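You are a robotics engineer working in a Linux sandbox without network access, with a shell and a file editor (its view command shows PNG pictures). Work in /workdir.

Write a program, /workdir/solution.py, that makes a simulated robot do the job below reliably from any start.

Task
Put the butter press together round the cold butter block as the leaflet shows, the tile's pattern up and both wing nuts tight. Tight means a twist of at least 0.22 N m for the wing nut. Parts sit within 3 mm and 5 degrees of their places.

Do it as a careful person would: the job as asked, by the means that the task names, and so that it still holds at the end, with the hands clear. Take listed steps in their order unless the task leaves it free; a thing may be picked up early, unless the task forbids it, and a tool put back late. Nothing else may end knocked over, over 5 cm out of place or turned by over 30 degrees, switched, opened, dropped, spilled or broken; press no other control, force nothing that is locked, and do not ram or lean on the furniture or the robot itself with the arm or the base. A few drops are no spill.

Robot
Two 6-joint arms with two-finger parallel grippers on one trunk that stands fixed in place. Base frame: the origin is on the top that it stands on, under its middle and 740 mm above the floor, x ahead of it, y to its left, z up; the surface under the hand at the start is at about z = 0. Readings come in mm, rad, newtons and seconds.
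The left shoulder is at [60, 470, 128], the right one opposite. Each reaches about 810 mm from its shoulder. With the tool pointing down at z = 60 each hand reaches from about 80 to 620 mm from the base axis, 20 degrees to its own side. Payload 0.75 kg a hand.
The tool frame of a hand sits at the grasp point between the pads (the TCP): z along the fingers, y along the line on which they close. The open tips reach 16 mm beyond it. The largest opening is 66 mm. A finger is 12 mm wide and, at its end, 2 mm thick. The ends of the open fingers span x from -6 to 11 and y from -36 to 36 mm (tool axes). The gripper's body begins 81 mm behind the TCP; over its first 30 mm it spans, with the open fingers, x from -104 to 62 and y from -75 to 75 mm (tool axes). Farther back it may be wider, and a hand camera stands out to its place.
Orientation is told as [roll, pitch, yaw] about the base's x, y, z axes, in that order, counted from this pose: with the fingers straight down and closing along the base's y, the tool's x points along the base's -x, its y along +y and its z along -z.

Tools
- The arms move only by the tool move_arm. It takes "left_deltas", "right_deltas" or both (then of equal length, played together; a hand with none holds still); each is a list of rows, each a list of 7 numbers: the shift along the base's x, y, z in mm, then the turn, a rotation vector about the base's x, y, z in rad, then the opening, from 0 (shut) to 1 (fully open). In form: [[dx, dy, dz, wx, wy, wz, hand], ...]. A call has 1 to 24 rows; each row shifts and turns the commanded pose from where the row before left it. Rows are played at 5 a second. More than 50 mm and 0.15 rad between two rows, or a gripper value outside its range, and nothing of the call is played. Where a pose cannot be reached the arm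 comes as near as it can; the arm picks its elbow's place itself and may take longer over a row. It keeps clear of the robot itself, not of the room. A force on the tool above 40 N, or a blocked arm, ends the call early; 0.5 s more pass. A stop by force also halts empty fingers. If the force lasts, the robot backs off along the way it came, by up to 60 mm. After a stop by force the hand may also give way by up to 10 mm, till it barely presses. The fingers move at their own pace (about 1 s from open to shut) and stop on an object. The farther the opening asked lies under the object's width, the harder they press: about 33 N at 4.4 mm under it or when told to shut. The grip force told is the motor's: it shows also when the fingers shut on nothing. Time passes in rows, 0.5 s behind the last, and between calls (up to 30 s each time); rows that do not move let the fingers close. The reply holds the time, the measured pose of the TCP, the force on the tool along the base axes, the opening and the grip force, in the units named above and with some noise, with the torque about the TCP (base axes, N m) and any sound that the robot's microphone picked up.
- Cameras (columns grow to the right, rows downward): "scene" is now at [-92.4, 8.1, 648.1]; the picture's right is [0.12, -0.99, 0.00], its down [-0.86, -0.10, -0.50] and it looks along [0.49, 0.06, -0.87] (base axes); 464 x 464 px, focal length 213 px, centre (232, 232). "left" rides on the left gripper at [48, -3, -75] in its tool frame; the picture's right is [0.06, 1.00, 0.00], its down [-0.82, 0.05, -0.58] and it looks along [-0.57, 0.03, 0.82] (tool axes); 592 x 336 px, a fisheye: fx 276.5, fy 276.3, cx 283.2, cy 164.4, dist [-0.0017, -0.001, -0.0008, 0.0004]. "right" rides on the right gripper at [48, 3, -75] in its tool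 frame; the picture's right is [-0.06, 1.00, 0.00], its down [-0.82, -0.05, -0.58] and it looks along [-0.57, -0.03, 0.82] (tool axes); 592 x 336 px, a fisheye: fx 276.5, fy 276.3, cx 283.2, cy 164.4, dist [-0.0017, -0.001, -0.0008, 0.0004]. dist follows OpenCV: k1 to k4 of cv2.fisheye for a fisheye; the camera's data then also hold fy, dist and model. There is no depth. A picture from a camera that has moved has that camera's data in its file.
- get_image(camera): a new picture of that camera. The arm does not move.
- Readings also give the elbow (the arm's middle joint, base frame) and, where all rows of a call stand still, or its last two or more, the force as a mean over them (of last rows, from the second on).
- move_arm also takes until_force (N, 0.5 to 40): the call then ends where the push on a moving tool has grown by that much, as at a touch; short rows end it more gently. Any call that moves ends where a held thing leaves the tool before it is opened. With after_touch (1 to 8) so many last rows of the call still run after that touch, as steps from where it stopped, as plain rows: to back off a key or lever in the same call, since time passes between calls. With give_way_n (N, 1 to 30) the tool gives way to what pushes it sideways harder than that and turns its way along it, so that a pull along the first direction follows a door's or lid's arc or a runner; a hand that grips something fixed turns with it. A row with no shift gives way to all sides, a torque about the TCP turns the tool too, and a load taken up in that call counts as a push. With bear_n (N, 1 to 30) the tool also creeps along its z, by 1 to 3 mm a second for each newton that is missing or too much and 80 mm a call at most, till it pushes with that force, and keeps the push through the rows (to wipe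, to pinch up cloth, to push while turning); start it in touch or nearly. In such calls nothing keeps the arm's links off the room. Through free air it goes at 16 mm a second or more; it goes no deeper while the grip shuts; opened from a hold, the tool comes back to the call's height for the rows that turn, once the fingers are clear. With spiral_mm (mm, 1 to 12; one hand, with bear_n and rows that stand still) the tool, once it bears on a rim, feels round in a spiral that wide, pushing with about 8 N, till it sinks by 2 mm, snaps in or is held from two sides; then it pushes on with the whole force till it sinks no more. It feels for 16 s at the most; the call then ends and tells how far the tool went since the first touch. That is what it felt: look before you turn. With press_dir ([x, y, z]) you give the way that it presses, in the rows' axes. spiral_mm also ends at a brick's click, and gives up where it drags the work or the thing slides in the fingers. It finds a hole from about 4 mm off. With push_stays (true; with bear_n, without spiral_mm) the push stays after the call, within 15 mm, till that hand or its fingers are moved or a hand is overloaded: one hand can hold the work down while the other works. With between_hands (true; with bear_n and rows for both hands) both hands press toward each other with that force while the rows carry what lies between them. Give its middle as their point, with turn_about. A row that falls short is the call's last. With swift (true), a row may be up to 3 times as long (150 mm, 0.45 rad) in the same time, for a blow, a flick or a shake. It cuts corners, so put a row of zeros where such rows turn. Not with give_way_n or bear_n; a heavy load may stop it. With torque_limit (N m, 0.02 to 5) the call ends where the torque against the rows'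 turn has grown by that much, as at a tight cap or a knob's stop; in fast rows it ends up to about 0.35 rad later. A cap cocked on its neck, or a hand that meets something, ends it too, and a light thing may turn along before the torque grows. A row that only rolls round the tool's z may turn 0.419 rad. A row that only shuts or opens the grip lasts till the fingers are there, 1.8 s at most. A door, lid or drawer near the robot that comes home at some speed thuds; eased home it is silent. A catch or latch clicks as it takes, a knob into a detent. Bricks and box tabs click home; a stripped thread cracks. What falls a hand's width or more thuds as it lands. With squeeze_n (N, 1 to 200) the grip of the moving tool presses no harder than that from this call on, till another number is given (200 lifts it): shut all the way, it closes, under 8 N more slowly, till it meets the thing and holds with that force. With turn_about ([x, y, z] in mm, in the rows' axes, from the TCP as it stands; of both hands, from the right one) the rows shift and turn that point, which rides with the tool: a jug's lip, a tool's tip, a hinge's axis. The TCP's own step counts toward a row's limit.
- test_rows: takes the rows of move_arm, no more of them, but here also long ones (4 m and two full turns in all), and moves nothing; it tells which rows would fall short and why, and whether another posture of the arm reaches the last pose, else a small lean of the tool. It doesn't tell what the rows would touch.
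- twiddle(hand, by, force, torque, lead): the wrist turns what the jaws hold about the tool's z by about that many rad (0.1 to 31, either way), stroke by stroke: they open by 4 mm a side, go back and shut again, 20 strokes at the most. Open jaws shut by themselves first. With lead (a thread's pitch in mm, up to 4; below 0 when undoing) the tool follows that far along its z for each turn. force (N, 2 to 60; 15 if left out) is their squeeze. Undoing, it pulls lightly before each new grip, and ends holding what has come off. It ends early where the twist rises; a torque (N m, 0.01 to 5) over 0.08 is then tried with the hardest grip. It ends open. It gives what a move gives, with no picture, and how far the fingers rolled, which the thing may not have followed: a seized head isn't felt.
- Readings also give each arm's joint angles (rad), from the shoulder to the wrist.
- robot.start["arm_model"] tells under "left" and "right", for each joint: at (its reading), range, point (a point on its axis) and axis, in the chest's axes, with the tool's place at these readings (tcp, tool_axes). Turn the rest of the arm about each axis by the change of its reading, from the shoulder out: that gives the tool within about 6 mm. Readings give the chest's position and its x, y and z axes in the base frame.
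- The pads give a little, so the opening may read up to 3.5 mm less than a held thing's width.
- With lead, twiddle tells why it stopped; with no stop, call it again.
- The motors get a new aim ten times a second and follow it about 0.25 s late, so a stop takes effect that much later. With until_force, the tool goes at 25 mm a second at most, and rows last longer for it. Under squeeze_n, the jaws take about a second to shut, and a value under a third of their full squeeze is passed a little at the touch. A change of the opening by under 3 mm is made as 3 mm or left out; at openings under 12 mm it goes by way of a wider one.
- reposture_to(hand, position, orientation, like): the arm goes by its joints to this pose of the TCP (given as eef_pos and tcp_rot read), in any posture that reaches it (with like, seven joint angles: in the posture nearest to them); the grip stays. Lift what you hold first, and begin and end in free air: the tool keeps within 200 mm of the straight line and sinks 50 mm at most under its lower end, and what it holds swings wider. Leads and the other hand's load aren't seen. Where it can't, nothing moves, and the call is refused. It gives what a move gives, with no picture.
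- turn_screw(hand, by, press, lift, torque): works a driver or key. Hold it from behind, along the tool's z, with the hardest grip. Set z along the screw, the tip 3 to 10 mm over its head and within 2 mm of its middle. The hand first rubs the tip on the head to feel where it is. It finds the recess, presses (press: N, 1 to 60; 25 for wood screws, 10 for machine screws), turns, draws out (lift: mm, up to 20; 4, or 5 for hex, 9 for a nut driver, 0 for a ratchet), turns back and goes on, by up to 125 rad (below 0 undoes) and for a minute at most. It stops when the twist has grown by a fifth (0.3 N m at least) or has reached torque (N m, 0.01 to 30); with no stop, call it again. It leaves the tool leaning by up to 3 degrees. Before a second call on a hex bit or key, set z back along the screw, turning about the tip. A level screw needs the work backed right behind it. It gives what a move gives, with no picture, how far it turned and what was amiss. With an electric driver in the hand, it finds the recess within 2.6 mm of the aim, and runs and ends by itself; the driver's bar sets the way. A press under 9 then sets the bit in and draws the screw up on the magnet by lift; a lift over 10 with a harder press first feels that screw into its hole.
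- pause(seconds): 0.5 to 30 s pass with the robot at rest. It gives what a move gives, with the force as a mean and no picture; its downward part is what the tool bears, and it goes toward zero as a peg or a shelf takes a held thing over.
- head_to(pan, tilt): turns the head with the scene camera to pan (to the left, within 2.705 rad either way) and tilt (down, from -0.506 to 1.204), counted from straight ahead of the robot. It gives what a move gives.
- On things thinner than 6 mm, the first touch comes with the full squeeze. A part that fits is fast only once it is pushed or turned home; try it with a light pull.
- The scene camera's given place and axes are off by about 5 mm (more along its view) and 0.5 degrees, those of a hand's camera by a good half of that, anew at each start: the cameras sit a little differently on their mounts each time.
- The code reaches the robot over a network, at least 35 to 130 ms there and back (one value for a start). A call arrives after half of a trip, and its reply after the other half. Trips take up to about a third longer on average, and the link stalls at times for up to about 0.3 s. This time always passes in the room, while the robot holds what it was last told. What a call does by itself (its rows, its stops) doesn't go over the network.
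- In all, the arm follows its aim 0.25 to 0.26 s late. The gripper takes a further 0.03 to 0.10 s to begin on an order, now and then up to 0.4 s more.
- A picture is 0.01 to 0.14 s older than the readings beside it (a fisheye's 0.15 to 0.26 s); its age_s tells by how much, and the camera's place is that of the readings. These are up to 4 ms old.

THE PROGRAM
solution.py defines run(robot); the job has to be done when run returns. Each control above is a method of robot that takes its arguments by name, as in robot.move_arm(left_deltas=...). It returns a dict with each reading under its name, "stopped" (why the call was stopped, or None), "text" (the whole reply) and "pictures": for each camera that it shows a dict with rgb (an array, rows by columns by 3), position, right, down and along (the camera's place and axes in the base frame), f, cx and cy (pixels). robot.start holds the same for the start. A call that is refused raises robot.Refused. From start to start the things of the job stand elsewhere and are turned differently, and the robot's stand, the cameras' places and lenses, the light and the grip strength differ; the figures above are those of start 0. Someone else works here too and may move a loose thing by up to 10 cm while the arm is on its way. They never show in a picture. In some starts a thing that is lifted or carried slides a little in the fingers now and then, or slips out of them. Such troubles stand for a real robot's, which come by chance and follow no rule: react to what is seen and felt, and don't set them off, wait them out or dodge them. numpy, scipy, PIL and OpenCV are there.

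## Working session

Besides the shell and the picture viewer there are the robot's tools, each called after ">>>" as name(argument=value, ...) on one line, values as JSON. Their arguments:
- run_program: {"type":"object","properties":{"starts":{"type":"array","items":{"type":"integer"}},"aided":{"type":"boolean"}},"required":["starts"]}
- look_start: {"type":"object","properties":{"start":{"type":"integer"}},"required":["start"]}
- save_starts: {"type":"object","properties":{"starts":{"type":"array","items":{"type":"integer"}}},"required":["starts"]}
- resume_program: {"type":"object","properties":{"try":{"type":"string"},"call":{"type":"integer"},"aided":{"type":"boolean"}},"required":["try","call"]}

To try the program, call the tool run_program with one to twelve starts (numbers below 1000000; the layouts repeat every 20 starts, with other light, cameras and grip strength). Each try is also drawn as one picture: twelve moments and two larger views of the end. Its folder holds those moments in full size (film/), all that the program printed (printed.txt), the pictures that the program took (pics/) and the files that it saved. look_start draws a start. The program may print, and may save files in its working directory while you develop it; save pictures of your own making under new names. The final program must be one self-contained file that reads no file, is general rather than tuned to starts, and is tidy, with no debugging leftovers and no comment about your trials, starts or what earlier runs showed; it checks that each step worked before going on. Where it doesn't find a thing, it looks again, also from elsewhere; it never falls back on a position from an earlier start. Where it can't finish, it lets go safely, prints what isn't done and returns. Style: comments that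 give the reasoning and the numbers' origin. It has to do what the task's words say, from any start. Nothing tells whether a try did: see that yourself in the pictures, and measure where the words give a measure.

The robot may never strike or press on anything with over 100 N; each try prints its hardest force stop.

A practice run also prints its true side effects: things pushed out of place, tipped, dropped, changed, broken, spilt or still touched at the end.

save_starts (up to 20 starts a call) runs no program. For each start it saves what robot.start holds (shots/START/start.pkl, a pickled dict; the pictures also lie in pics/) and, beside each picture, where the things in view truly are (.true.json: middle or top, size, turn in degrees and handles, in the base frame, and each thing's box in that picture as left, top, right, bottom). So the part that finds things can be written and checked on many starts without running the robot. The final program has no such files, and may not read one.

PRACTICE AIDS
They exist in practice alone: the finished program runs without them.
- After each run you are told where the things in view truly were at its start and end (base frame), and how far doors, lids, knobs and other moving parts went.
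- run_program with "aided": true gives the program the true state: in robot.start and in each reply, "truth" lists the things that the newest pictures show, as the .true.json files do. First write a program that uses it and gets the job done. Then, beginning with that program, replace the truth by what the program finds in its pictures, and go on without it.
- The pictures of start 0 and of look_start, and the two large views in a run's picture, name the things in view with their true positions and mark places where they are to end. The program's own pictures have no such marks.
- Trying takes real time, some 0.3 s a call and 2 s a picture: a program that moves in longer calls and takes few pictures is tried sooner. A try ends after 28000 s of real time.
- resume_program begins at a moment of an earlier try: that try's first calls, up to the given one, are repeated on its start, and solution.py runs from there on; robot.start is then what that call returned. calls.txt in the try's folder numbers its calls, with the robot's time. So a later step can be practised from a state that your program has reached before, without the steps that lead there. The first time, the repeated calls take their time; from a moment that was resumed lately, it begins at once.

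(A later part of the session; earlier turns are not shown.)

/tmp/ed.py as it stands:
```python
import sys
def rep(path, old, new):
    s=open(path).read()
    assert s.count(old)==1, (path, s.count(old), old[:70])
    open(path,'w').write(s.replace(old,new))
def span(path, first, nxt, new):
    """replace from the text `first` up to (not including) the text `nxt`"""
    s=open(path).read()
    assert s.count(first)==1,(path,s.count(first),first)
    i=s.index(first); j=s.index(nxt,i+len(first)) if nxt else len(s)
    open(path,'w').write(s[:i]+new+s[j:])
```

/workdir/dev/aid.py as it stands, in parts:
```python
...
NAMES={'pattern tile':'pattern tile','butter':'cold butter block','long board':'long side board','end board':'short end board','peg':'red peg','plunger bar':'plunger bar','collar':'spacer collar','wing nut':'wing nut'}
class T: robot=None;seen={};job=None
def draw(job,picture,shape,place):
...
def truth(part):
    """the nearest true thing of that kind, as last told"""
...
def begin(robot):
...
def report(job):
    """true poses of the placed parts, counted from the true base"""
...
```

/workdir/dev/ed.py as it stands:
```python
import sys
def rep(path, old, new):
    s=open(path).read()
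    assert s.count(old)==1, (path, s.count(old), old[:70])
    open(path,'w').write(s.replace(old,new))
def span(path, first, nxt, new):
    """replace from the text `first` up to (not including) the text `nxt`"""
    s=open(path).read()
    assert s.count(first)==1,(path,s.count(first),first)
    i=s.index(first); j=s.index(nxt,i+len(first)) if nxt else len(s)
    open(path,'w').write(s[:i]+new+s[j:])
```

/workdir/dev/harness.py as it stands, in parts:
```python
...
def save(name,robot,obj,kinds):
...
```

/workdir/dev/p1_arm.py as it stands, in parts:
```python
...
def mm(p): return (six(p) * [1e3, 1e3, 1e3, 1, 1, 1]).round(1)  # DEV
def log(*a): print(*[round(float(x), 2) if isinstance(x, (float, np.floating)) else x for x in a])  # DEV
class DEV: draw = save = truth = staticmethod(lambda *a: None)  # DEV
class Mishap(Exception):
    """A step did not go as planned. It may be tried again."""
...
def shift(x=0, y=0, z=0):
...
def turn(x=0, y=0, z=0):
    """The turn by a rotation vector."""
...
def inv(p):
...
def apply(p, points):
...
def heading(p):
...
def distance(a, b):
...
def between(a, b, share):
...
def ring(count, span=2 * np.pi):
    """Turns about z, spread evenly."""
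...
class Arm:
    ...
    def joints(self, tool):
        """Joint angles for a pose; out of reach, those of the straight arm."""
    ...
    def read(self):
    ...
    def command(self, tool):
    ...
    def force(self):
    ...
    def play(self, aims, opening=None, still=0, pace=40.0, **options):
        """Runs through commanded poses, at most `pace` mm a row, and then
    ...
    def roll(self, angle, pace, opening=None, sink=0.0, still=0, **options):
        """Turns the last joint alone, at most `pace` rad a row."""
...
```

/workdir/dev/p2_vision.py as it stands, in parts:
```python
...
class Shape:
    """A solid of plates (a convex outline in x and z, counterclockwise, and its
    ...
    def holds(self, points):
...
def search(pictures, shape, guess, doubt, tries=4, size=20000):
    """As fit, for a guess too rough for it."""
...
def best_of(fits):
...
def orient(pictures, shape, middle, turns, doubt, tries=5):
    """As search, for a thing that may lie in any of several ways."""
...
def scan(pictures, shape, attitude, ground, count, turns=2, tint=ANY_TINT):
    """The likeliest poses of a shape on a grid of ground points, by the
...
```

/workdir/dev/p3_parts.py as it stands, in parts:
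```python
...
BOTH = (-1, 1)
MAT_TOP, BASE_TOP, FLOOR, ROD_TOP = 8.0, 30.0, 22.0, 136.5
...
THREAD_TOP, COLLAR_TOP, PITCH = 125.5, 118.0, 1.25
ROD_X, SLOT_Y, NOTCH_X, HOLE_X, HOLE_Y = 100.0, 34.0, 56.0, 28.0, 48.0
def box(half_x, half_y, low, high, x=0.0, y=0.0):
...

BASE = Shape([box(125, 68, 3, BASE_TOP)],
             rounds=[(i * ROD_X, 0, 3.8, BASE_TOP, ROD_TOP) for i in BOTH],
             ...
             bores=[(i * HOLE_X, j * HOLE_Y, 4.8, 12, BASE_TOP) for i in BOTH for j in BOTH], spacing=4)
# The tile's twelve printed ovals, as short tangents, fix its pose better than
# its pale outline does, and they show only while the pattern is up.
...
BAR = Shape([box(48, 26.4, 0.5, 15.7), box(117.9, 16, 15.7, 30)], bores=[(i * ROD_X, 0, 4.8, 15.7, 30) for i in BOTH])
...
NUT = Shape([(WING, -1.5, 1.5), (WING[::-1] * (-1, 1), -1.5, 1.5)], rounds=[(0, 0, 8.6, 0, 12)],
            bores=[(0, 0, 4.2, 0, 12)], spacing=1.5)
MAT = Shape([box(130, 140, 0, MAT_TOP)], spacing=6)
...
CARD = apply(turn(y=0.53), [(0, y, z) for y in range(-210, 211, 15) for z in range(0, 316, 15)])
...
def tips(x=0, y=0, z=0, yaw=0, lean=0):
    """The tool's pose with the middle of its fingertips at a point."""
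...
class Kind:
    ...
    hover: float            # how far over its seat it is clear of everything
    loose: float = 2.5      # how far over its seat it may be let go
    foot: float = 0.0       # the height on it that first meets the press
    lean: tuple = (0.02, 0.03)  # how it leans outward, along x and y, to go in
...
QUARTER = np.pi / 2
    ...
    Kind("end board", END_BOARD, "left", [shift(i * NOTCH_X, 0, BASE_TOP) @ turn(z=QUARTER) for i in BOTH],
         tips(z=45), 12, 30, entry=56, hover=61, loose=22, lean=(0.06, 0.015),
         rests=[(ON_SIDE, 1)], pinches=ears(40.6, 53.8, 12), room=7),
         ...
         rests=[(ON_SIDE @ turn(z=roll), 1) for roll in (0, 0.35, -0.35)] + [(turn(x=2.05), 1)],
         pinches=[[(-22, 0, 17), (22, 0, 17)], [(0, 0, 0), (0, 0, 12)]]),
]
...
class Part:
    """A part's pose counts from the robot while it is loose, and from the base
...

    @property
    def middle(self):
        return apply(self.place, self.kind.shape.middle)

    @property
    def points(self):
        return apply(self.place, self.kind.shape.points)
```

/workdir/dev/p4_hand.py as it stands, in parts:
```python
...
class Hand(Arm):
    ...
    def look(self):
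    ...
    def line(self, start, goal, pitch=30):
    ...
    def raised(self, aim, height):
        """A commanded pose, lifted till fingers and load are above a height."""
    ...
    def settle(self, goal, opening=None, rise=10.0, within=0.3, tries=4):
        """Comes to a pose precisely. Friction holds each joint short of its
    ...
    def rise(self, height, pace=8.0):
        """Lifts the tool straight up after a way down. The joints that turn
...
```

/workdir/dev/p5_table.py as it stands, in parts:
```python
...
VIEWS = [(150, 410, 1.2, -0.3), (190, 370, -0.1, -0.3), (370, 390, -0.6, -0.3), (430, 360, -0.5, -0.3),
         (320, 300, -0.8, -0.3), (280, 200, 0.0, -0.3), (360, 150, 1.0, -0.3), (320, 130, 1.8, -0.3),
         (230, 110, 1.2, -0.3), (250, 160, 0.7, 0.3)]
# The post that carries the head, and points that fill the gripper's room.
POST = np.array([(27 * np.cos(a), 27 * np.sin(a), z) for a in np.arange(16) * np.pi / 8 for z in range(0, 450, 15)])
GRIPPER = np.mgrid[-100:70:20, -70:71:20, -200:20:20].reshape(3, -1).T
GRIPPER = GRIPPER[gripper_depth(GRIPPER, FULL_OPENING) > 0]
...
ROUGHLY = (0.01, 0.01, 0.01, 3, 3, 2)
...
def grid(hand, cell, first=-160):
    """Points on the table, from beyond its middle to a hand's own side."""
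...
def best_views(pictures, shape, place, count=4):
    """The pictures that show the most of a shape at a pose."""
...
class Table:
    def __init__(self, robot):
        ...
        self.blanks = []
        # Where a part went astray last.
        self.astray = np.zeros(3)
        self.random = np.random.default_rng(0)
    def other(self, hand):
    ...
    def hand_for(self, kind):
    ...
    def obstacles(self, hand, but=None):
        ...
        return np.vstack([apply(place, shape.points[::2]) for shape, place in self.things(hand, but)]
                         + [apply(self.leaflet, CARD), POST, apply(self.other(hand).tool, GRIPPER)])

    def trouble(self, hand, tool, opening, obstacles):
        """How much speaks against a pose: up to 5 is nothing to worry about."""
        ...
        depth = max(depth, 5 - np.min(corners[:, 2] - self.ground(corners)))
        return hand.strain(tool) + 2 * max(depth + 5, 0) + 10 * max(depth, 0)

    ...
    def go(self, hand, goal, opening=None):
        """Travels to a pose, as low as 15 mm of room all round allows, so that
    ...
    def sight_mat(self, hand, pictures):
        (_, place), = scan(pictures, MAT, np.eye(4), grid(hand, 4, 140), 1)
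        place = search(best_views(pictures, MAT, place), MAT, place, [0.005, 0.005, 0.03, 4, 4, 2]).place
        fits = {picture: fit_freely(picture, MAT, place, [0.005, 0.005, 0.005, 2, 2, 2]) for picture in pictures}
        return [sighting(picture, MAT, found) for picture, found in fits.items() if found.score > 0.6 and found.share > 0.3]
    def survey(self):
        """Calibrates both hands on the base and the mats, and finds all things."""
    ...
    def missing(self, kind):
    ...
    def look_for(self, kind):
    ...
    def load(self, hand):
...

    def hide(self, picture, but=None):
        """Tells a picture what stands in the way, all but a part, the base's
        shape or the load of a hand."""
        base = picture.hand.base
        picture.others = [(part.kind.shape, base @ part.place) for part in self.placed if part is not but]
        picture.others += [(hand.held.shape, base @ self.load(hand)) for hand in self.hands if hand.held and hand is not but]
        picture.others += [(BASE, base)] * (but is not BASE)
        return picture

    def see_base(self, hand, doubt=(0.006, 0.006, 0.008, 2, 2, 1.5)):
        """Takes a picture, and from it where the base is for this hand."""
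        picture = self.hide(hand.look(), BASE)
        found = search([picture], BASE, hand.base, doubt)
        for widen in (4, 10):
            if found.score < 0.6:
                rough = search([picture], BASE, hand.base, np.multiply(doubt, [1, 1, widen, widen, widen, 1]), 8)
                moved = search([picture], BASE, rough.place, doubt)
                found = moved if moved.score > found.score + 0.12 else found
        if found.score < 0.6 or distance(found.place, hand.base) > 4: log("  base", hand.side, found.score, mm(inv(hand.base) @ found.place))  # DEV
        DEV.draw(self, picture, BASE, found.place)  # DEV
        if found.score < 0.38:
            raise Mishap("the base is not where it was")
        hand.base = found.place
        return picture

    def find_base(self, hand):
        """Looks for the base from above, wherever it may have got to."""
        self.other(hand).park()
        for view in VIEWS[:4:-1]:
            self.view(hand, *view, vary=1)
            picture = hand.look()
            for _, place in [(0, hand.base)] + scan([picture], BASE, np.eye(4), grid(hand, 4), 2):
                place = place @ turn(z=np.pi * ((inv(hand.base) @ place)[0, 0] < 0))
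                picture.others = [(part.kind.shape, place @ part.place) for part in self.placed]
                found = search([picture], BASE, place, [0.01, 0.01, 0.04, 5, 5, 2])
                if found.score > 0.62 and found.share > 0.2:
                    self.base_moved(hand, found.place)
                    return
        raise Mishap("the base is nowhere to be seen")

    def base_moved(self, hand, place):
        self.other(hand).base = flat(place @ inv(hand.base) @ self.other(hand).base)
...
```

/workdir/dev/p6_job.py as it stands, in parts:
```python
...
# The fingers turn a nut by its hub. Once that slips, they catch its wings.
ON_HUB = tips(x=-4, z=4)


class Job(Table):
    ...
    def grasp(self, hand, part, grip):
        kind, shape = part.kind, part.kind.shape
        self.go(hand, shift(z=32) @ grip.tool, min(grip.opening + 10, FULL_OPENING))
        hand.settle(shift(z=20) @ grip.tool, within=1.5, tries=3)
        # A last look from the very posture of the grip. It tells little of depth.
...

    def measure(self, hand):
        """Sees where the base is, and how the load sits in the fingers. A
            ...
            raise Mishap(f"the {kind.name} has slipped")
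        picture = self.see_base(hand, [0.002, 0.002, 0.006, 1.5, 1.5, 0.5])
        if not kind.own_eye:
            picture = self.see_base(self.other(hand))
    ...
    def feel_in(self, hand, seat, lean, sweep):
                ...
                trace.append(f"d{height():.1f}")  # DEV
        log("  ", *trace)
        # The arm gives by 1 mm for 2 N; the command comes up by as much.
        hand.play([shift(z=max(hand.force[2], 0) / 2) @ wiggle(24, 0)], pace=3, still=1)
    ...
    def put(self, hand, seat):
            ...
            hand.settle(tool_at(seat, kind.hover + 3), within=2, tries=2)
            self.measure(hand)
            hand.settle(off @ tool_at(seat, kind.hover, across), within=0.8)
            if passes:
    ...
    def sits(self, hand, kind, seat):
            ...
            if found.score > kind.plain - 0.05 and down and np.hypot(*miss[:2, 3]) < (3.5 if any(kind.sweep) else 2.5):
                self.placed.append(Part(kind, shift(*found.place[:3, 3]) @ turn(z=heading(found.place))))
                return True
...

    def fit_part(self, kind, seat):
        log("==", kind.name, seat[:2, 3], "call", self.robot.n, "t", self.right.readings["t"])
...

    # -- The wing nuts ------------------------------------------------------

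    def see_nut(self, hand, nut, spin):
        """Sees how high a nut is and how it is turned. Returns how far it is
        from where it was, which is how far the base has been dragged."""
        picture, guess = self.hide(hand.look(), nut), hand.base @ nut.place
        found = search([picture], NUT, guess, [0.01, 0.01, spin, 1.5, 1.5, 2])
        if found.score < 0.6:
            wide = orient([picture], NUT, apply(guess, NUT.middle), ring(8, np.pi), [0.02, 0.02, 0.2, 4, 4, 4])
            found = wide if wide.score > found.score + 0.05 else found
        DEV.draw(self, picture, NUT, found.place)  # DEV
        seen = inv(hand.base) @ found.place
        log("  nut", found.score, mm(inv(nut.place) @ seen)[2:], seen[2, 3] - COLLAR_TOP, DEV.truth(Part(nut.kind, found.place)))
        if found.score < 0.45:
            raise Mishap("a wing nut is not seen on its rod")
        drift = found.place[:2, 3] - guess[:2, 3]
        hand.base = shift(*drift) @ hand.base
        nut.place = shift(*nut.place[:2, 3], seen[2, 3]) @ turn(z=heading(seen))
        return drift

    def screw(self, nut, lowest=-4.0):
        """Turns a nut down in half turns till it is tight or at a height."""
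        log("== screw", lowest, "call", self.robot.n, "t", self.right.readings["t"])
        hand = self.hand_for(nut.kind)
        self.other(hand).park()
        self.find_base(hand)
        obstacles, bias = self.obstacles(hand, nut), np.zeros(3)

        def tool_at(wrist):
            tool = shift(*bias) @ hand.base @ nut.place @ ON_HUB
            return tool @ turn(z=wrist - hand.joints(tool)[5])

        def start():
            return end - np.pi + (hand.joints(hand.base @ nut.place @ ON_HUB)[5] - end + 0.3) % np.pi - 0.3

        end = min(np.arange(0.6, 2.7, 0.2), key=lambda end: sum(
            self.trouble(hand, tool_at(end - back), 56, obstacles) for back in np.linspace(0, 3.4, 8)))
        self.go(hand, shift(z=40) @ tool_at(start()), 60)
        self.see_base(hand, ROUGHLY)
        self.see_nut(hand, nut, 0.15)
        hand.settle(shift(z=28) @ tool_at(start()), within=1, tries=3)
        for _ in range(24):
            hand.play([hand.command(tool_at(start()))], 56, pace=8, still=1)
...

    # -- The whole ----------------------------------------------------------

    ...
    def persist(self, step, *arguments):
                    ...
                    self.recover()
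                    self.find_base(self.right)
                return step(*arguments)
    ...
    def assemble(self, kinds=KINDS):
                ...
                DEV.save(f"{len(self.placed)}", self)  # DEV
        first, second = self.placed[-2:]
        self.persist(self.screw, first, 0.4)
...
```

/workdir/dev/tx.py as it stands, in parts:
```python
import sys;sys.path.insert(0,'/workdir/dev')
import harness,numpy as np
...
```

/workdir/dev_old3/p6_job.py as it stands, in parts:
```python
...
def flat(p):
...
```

```bash
cd /workdir/dev; cat > /tmp/e1.py <<'E'
import sys; sys.path.insert(0,'/workdir/dev')
from ed import *
# --- parts
span('p3_parts.py','BASE = Shape(','# The tile\'s twelve','''def base_with(*plates):
    return Shape([box(125, 68, 3, BASE_TOP), *plates],
                 rounds=[(i * ROD_X, 0, 3.8, BASE_TOP, ROD_TOP) for i in BOTH],
                 cuts=[box(49.5, 25.3, FLOOR, BASE_TOP)] + [box(78.5, 6.45, FLOOR, BASE_TOP, y=i * SLOT_Y) for i in BOTH],
                 bores=[(i * HOLE_X, j * HOLE_Y, 4.8, 12, BASE_TOP) for i in BOTH for j in BOTH], spacing=4)


BASE, BASE_AND_BAR = base_with(), base_with(box(117.9, 16, 91.7, 106))
''')
rep('p3_parts.py','''    loose: float = 2.5      # how far over its seat it may be let go
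''','''    loose: float = 2.5      # how far over its seat it is safely in
    drop: float = 3.0       # how far over its seat it may be let go
''')
rep('p3_parts.py','hover=61, loose=22, lean','hover=61, loose=22, drop=22, lean')
rep('p3_parts.py','pinches=[[(-22, 0, 17), (22, 0, 17)]','pinches=[[(-22, 0, 12), (22, 0, 12)]')
# --- table
rep('p5_table.py','''# The post that carries the head, and points that fill the gripper's room.
POST = np.array([(27 * np.cos(a), 27 * np.sin(a), z) for a in np.arange(16) * np.pi / 8 for z in range(0, 450, 15)])
''','''

def column(radius, height):
    return np.array([apply(spin, (radius, 0, z)) for spin in ring(radius // 2) for z in range(0, height + 1, 15)])


# The post that carries the head; the room round an arm's foot that the robot
# won't let a hand into; and points that fill the gripper's room.
POST, ARM_FOOT = column(27, 450), column(122, 60)
''')
rep('p5_table.py','''        # Where a part went astray last.
''','''        # The tool's poses in all grips so far. One that failed is best not repeated.
        self.tried = []
        # Where a part went astray last.
''')
rep('p5_table.py','''                         + [apply(self.leaflet, CARD), POST, apply(self.other(hand).tool, GRIPPER)])''',
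'''                         + [apply(self.leaflet, CARD), POST, ARM_FOOT + hand.shoulder * (1, 1, 0),
                            apply(self.other(hand).tool, GRIPPER)])''')
rep('p5_table.py','''        return hand.strain(tool) + 2 * max(depth + 5, 0) + 10 * max(depth, 0)''',
'''        again = sum(distance(tool, old) < 10 and np.sum(tool[:3, :3] * old[:3, :3]) > 2.98 for old in self.tried)
        return hand.strain(tool) + 2 * max(depth + 5, 0) + 10 * max(depth, 0) + 5 * again''')
rep('p5_table.py','''        (_, place), = scan(pictures, MAT, np.eye(4), grid(hand, 4, 140), 1)
        place = search(best_views(pictures, MAT, place), MAT, place, [0.005, 0.005, 0.03, 4, 4, 2]).place
''','''        # The table's corner looks much like one.
        place = best_of(search(best_views(pictures, MAT, place), MAT, place, [0.005, 0.005, 0.03, 4, 4, 2])
                        for _, place in scan(pictures, MAT, np.eye(4), grid(hand, 4, 140), 6)).place
''')
span('p5_table.py','    def hide(self, picture','    def base_moved','''    def hide(self, picture, but=None):
        """Tells a picture what stands in the way, all but a part or a hand's load."""
        base = picture.hand.base
        picture.others = [(BASE, base)] + [(part.kind.shape, base @ part.place) for part in self.placed if part is not but]
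        picture.others += [(hand.held.shape, base @ self.load(hand)) for hand in self.hands if hand.held and hand is not but]
        return picture

    def single_out_base(self, picture):
        """Readies a picture for finding the base, and returns the shape to
        look for. The bar hides much of the base, so it has to stand in for that."""
        bar = next((part for part in self.placed if part.kind.shape is BAR), None)
        self.hide(picture, bar).others.pop(0)
        return BASE_AND_BAR if bar else BASE

    def see_base(self, hand, doubt=(0.006, 0.006, 0.008, 2, 2, 1.5)):
        """Takes a picture, and from it where the base is for this hand."""
        picture = hand.look()
        shape = self.single_out_base(picture)
        found = search([picture], shape, hand.base, doubt)
        for widen in (4, 10):
            if found.score < 0.6:
                rough = search([picture], shape, hand.base, np.multiply(doubt, [1, 1, widen, widen, widen, 1]), 8)
                moved = search([picture], shape, rough.place, doubt)
                found = moved if moved.score > found.score + 0.12 else found
        if found.score < 0.6 or distance(found.place, hand.base) > 4: log("  base", hand.side, found.score, mm(inv(hand.base) @ found.place))  # DEV
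        DEV.draw(self, picture, shape, found.place)  # DEV
        if found.score < 0.38:
            raise Mishap("the base is not where it was")
        hand.base = found.place
        return picture

    def find_base(self):
        """Looks for the base from above, wherever it may have got to."""
        for hand in self.hands:
            self.other(hand).park()
            for view in VIEWS[::-1]:
                self.view(hand, *view, vary=1)
                picture, known = hand.look(), hand.base
                for _, place in [(0, known)] + scan([picture], BASE, np.eye(4), grid(hand, 4), 2):
                    hand.base = place @ turn(z=np.pi * ((inv(known) @ place)[0, 0] < 0))
                    found = search([picture], self.single_out_base(picture), hand.base, [0.01, 0.01, 0.04, 5, 5, 2])
                    hand.base = known
                    if found.score > 0.62 and found.share > 0.2:
                        return self.base_moved(hand, found.place)
        raise Mishap("the base is nowhere to be seen")

''')
# --- job
rep('p6_job.py','ON_HUB = tips(x=-4, z=4)\n','''ON_HUB = tips(x=-4, z=5)
# The twist to be read on a tight nut, in N m. The task asks for 0.22; the
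# reading holds some 0.1 of the wrist's friction, and peaks of 0.4 come and go.
TIGHT = 0.7


def screwed(angle):
    """How a nut moves when it is turned clockwise."""
    return shift(z=-PITCH * angle / (2 * np.pi)) @ turn(z=-angle)
''')
rep('p6_job.py','''        kind, shape = part.kind, part.kind.shape
        self.go(hand, shift(z=32)''','''        kind, shape = part.kind, part.kind.shape
        self.tried.append(grip.tool)
        self.go(hand, shift(z=32)''')
rep('p6_job.py','''    def measure(self, hand):''','''    def measure(self, hand, low=False):''')
rep('p6_job.py','''        picture = self.see_base(hand, [0.002, 0.002, 0.006, 1.5, 1.5, 0.5])
''','''        # From low down, fingers and parts hide too much of the base.
        picture = hand.look() if low and kind.own_eye else self.see_base(hand, [0.002, 0.002, 0.006, 1.5, 1.5, 0.5])
''')
rep('p6_job.py','''                self.measure(hand)
            place =''','''                self.measure(hand, low=True)
            place =''')
rep('p6_job.py','''        log("  ", *trace)
        # The arm gives''','''        # What is in is let down rather than dropped.
        before = kind.loose + 1
        while kind.drop < height() < before - 1:
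            before = height()
            hand.play([wiggle(24, 0)], still=1 + 2 * (before > 12), **FEEL)
            trace.append(f"h{height():.1f}/{hand.force[2]:.0f}")  # DEV
        log("  ", *trace)
        # The arm gives''')
rep('p6_job.py','Part(kind, shift(*found.place[:3, 3]) @ turn(z=heading(found.place)))','Part(kind, shift(*seat[:3, 3]) @ turn(z=heading(found.place)))')
span('p6_job.py','    def see_nut(','    # -- The whole','''    def see_nut(self, hand, nut, spin):
        """Sees how a nut is turned. Its height follows from that, and better
        than from the picture. Returns how far the base has been dragged."""
        picture, guess = self.hide(hand.look(), nut), hand.base @ nut.place
        found = search([picture], NUT, guess, [0.01, 0.01, spin, 1.5, 1.5, 2])
        if found.score < 0.6:
            wide = orient([picture], NUT, apply(guess, NUT.middle), ring(8, np.pi), [0.02, 0.02, 0.2, 4, 4, 4])
            found = wide if wide.score > found.score + 0.05 else found
        DEV.draw(self, picture, NUT, found.place)  # DEV
        log("  nut", found.score, mm(inv(guess) @ found.place)[2:], nut.place[2, 3] - COLLAR_TOP, DEV.truth(Part(nut.kind, found.place)))
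        if found.score < 0.45:
            raise Mishap("a wing nut is not seen on its rod")
        drift = found.place[:2, 3] - guess[:2, 3]
        hand.base = shift(*drift) @ hand.base
        nut.place = nut.place @ screwed(QUARTER - (heading(inv(guess) @ found.place) + QUARTER) % np.pi)
        return drift

    def stroke(self, hand, nut, angle):
        """Turns the nut that a hand holds. Tells whether it has become tight."""
        first = hand.wrist
        snug = hand.roll(angle, 0.3 if nut.place[2, 3] > COLLAR_TOP + 1.5 else 0.1,
                         sink=-screwed(angle)[2, 3], torque_limit=0.12)
        log(" stroke", angle, hand.wrist - first, hand.width, hand.force, hand.twist, snug)
        trace = []  # DEV
        # Small steps, since the soft wrist winds up by some 4 N m a radian.
        for _ in range(snug * int((first + angle + 0.25 - hand.wrist) / 0.05)):
            hand.roll(0.05, 0.06, still=2)
            trace.append(f"{hand.wrist - first:.2f}:{hand.twist:.2f}/{hand.width:.1f}{hand.readings.pop('sound', '')}")  # DEV
            if hand.twist > TIGHT:
                break
        if trace: log("  ", *trace)  # DEV
        tight = snug and hand.twist > TIGHT
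        nut.place = nut.place @ screwed(hand.wrist - first)
        if snug:
            hand.roll(-0.1, 0.06)
        return tight

    def screw(self, nut, lowest=None):
        """Turns a nut down in half turns till it is tight, or at a height."""
        log("== screw", lowest, "call", self.robot.n, "t", self.right.readings["t"])
        hand = self.hand_for(nut.kind)
        self.find_base()
        self.other(hand).park()
        obstacles, bias = self.obstacles(hand, nut), np.zeros(3)

        def tool_at(wrist):
            tool = shift(*bias) @ hand.base @ nut.place @ ON_HUB
            return tool @ turn(z=wrist - hand.joints(tool)[5])

        def start():
            """The wrist's angle at which the fingers are square to the wings."""
            return end - np.pi - 0.3 + (hand.joints(hand.base @ nut.place @ ON_HUB)[5] - end + 0.3) % np.pi

        # All strokes end at the wrist's angle that leaves the most room.
        end = min(np.arange(0.6, 2.7, 0.2), key=lambda end: sum(
            self.trouble(hand, tool_at(end - back), 56, obstacles) for back in np.linspace(0, 3.4, 8)))
        self.go(hand, shift(z=40) @ tool_at(start()), 60)
        self.see_base(hand, ROUGHLY)
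        self.see_nut(hand, nut, 0.15)
        for _ in range(26):
            if abs(start() - hand.wrist) > 0.5:
                hand.roll(start() - hand.wrist, 0.4, still=2)
            hand.play([hand.command(tool_at(start()))], 56, pace=8, still=1)
            # Far out, friction may hold the arm 6 mm too high or too low.
            if distance(hand.tool, tool_at(start())) > 2.5:
                log("  resettle", mm(inv(tool_at(start())) @ hand.tool))
                hand.settle(tool_at(start()), rise=6, within=1.2, tries=3)
            hand.play([], 0, still=5, squeeze_n=200)
            if abs(hand.width - 16) > 3:
                # Lower down is the wider collar, and higher up the thinner rod.
                log("  missed", hand.width)
                bias[2] += 3 * np.sign(hand.width - 16)
                hand.play([], 56, still=4)
                self.see_nut(hand, nut, 0.3)
                continue
            left = (nut.place[2, 3] - lowest) * 2 * np.pi / PITCH if lowest else np.inf
            done = left < end - hand.wrist + 0.5
            done |= self.stroke(hand, nut, np.clip(left, 0, end - hand.wrist))
            hand.play([], 56, still=4)
            if done:
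                self.see_nut(hand, nut, 0.4)
                return hand.rise(35)
            hand.roll(start() - hand.wrist, 0.4, still=2)
            # A hand that turns beside the rod's axis drags the base along.
            bias[:2] -= 0.4 * self.see_nut(hand, nut, 0.1)
            hand.aim = between(hand.aim, hand.read(), 0.8)
        raise Mishap("a wing nut does not get tight")

    def tighten(self, first, second):
        """One nut alone would only rock the bar, so the first stops at its
        height. Then they take turns till one of them hardly gives any more."""
        self.persist(self.screw, first, COLLAR_TOP - 0.2)
        for nut in (second, first) * 4:
            before = nut.place[2, 3]
            self.persist(self.screw, nut)
            log(" gave", before - nut.place[2, 3])
            if before - nut.place[2, 3] < PITCH / 8:
                return
        raise Mishap("the wing nuts do not stay tight")

''')
rep('p6_job.py','self.find_base(self.right)','self.find_base()')
span('p6_job.py','        first, second = self.placed[-2:]','','''        self.tighten(*self.placed[-2:])
''')
rep('p1_arm.py','''    @property
    def width(self):''','''    @property
    def wrist(self):
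        return self.joints(self.tool)[5]

    @property
    def width(self):''')
E
python3 /tmp/e1.py; grep -n "BASE)" p6_job.py p5_table.py | grep hide; sed -n 1,60p mock.py
```

```text
"""dry run: an ideal arm and a vision that always agrees with the guess. python3 mock.py run checkpoint [quiet]"""
from aid import *
import p4_hand,p5_table,p6_job,p2_vision
class Mock:
    class Refused(Exception): pass
    def __init__(s,run):
        s.start=harness.unpack(next(iter(harness.load(run)))[2]);s.n=0;s.truths=[];s.contact={'left':0,'right':0};s.t=0;s.worst=0
    def attach(s,job): s.job=job;s.pose={h.side:h.read() for h in job.hands};s.width={h.side:h.width for h in job.hands};s.tq=0
    def reply(s):
        o={'stopped':None,'text':'','t':s.t}
        for side,p in s.pose.items():
            o[side+'_eef_pos']=list(p[:3,3]);o[side+'_tcp_rot']=list(Rotation.from_matrix((p@inv(pointing_down()))[:3,:3]).as_euler('xyz'))
            o[side+'_gripper_width']=s.width[side];o[side+'_wrist_force']=[0,0,0];o[side+'_torque']=[0,0,s.tq]
        return o
    def move_arm(s,**kw):
        s.n+=1;stopped=None
        for h in s.job.hands:
            rows=kw.get(h.side+'_deltas',[])
            assert len(rows)<=24
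            for r in rows:
                assert np.linalg.norm(r[:3])<=50 and np.linalg.norm(r[3:6])<=0.419 and 0<=r[6]<=1,r
                p=s.pose[h.side];q=pose((turn(*r[3:6])@p)[:3,:3],p[:3,3]+r[:3]-np.array([0,0,0.5*('bear_n' in kw)]))
                s.pose[h.side]=q;s.width[h.side]=max(r[6]*66,s.contact[h.side]) if r[6]==0 else r[6]*66;s.t+=.2
                if h.stretch(q)>604: print('   STRETCH',h.side,h.stretch(q))
            if rows: s.t+=.5
        if 'torque_limit' in kw and any(p.place[2,3]<118 for p in s.job.placed[-2:]): stopped='the torque grew';s.tq=1
        return dict(s.reply(),stopped=stopped)
    def get_image(s,camera):
        s.n+=1;return dict(s.reply(),pictures=s.start['pictures'])
def agree(pictures,shape,guess,*a,**k): return Fit(guess,0.9,1,np.eye(6))
for m in (p4_hand,p5_table,p6_job): m.search=agree;m.orient=lambda *a,**k:Fit(np.eye(4),0,0,np.eye(6));m.scan=lambda *a,**k:[]
DEV.draw=DEV.save=DEV.truth=staticmethod(lambda *a:None);DEV.limit=.5
_grasp,_screw,_drag,_choose=Job.grasp,Job.screw,Job.drag,Job.choose
def grasp(self,hand,part,grip): self.robot.contact[hand.side]=grip.width-1;return _grasp(self,hand,part,grip)
def screw(self,*a): self.robot.contact['right']=16;self.robot.tq=0;return _screw(self,*a)
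def drag(self,hand,*a): self.robot.contact[hand.side]=56;return _drag(self,hand,*a)
Job.grasp,Job.screw,Job.drag=grasp,screw,drag
def make(run,cp):
    r=Mock(run);job=harness.restore(run,cp,r,KINDS);r.attach(job);T.robot=r
    for h in job.hands: h.span=h.width
    return job
if __name__=='__main__':
    job=make(sys.argv[1],sys.argv[2])
    job.persist(job.slide_base);job.assemble();print('done',job.robot.t,job.robot.n)
```

```bash
cd /workdir/dev; cat > /tmp/e2.py <<'E'
import sys; sys.path.insert(0,'/workdir/dev')
from ed import *
span('p6_job.py','    def fit_part(','    # -- The wing nuts','''    def fetch(self, kind):
        """Takes up a part of a kind, and returns the hand that holds it."""
        while self.missing(kind):
            self.look_for(kind)
        # First what lies on the press, then what is nearest.
        hand = self.hand_for(kind)
        part = min((part for part in self.loose if part.kind is kind), key=lambda part: np.linalg.norm(
            part.middle - hand.shoulder) - 1000 * (distance(part.place, hand.base) < 150))
        if np.linalg.norm(part.middle - hand.shoulder) > max(np.linalg.norm(part.middle - self.other(hand).shoulder), 580):
            hand = self.other(hand)
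        self.other(hand).park() if kind.own_eye else self.watch(self.other(hand))
        self.pick(hand, part)
        return hand

    def fit_part(self, kind, seat):
        log("==", kind.name, seat[:2, 3], "call", self.robot.n, "t", self.right.readings["t"])
        hand = self.hand_for(kind)
        if self.missing(kind) and np.linalg.norm(self.astray - (hand.base @ seat)[:3, 3]) < 120:
            # What was lost over its seat may have fallen into it.
            self.other(hand).park()
            if self.sits(hand, kind, seat):
                return
        self.put(self.fetch(kind), seat)

''')
E
python3 /tmp/e2.py; python3 mock.py 039_start61 survey 2>&1 | tail -12 | cut -c1-150
cat > /workdir/solution.py <<'E'
import sys; sys.path.insert(0,'/workdir/dev')
from aid import *
START=int(os.getcwd().split('start')[-1])
def drops(job,order):
    rng=np.random.default_rng(START)
    for i in order:
        kind=KINDS[i]
        def once(drop):
            log('==',kind.name,'drop' if drop else 'again','call',job.robot.n,'t',0)
            hand=job.fetch(kind)
            if not drop: job.lay_down(hand);return
            goal=hand.tool.copy();goal[:2,3]=hand.base[:2,3];goal[2,3]+=10
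            route=hand.line(hand.aim,hand.raised(hand.aim,90));route+=[a for a in hand.line(route[-1],hand.raised(hand.command(goal),90),25) if distance(flat(a),hand.base)>150+kind.shape.half[0]]
            k=rng.integers(1,max(len(route)-2,2))
            hand.play(route[:k]);hand.held=None
            hand.play(route[k:k+3],min(hand.width+25,66),still=3);job.astray=hand.tool[:3,3];job.recover()
            hand.look();log(' DROPPED',[(t['centre'],t['yaw'],t.get('tilt')) for t in T.robot.last.get('truth',[]) if t['name']==NAMES[kind.name]])
        try:
            job.persist(once,True);job.persist(once,False)
        except Mishap as e:
            print('GAVE UP',kind.name)
            try: job.recover()
            except Mishap: pass
        DEV.save(f'd{job.robot.n}',job)
def main(robot):
    job=begin(robot);job.survey();DEV.save('survey',job)
    job.persist(job.slide_base);DEV.save('slid',job)
    if START>=78: return drops(job,np.roll([2,0,3,5,4,1,7,6],START%3*3))
    try: job.assemble()
    finally: report(job)
    for h in job.hands: h.park()
    print('done')
def run(robot): harness.go(robot,main)
E
```

```text
    self.look_at(hand, part, *pictures)
    ~~~~~~~~~~~~^^^^^^^^^^^^^^^^^^^^^^^
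  File "/workdir/dev/p5_table.py", line 258, in look_at
    self.go(hand, self.choose(hand, views).tool, FULL_OPENING)
                  ~~~~~~~~~~~^^^^^^^^^^^^^
  File "/workdir/dev/p5_table.py", line 101, in choose
    cost = grip.cost + self.trouble(hand, grip.tool, grip.opening, obstacles)
                       ~~~~~~~~~~~~^^^^^^^^^^^^^^^^^^^^^^^^^^^^^^^^^^^^^^^^^^
  File "/workdir/dev/p5_table.py", line 93, in trouble
    again = sum(distance(tool, old) < 10 and np.sum(tool[:3, :3] * old[:3, :3]) > 2.98 for old in self.tried)
                                                                                                  ^^^^^^^^^^
AttributeError: 'Job' object has no attribute 'tried'
```

```bash
cd /workdir/dev; sed -i 's/    for h in job.hands: h.span=h.width/    job.tried=[]/' mock.py; python3 mock.py 039_start61 survey 2>&1 | tail -12 | cut -c1-150; python3 mock.py 039_start65 survey 2>&1 | grep -A4 "== pattern\|Trouble" | cut -c1-150
```

```text
 stroke 3.09 3.09 16 [0 0 0] 1 True
   3.14:1.00/16.0
  nut 0.9 [0. 0. 0. 0.] 5.22 None
 gave 0.63
== screw None call 792 t 1336.0
  nut 0.9 [0. 0. 0. 0.] -1.32 None
  ! 800 the torque grew 0.0
 stroke 0.65 0.65 16 [0 0 0] 1 True
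   0.70:1.00/16.0
  nut 0.9 [0. 0. 0. 0.] -1.46 None
 gave 0.14
done 1356.0000000001307 806
== pattern tile [0. 0.] call 27 t 33.6
 seen 0.9 [0. 0. 0.] slope 0.11 None
 grips 1.91 inf 0 False
 near 0.9 [0. 0. 0.]
 shut 49 [ 0.7 -1.7 -0.5  0.2 -0.5 -1.3] [0 0 0]
```

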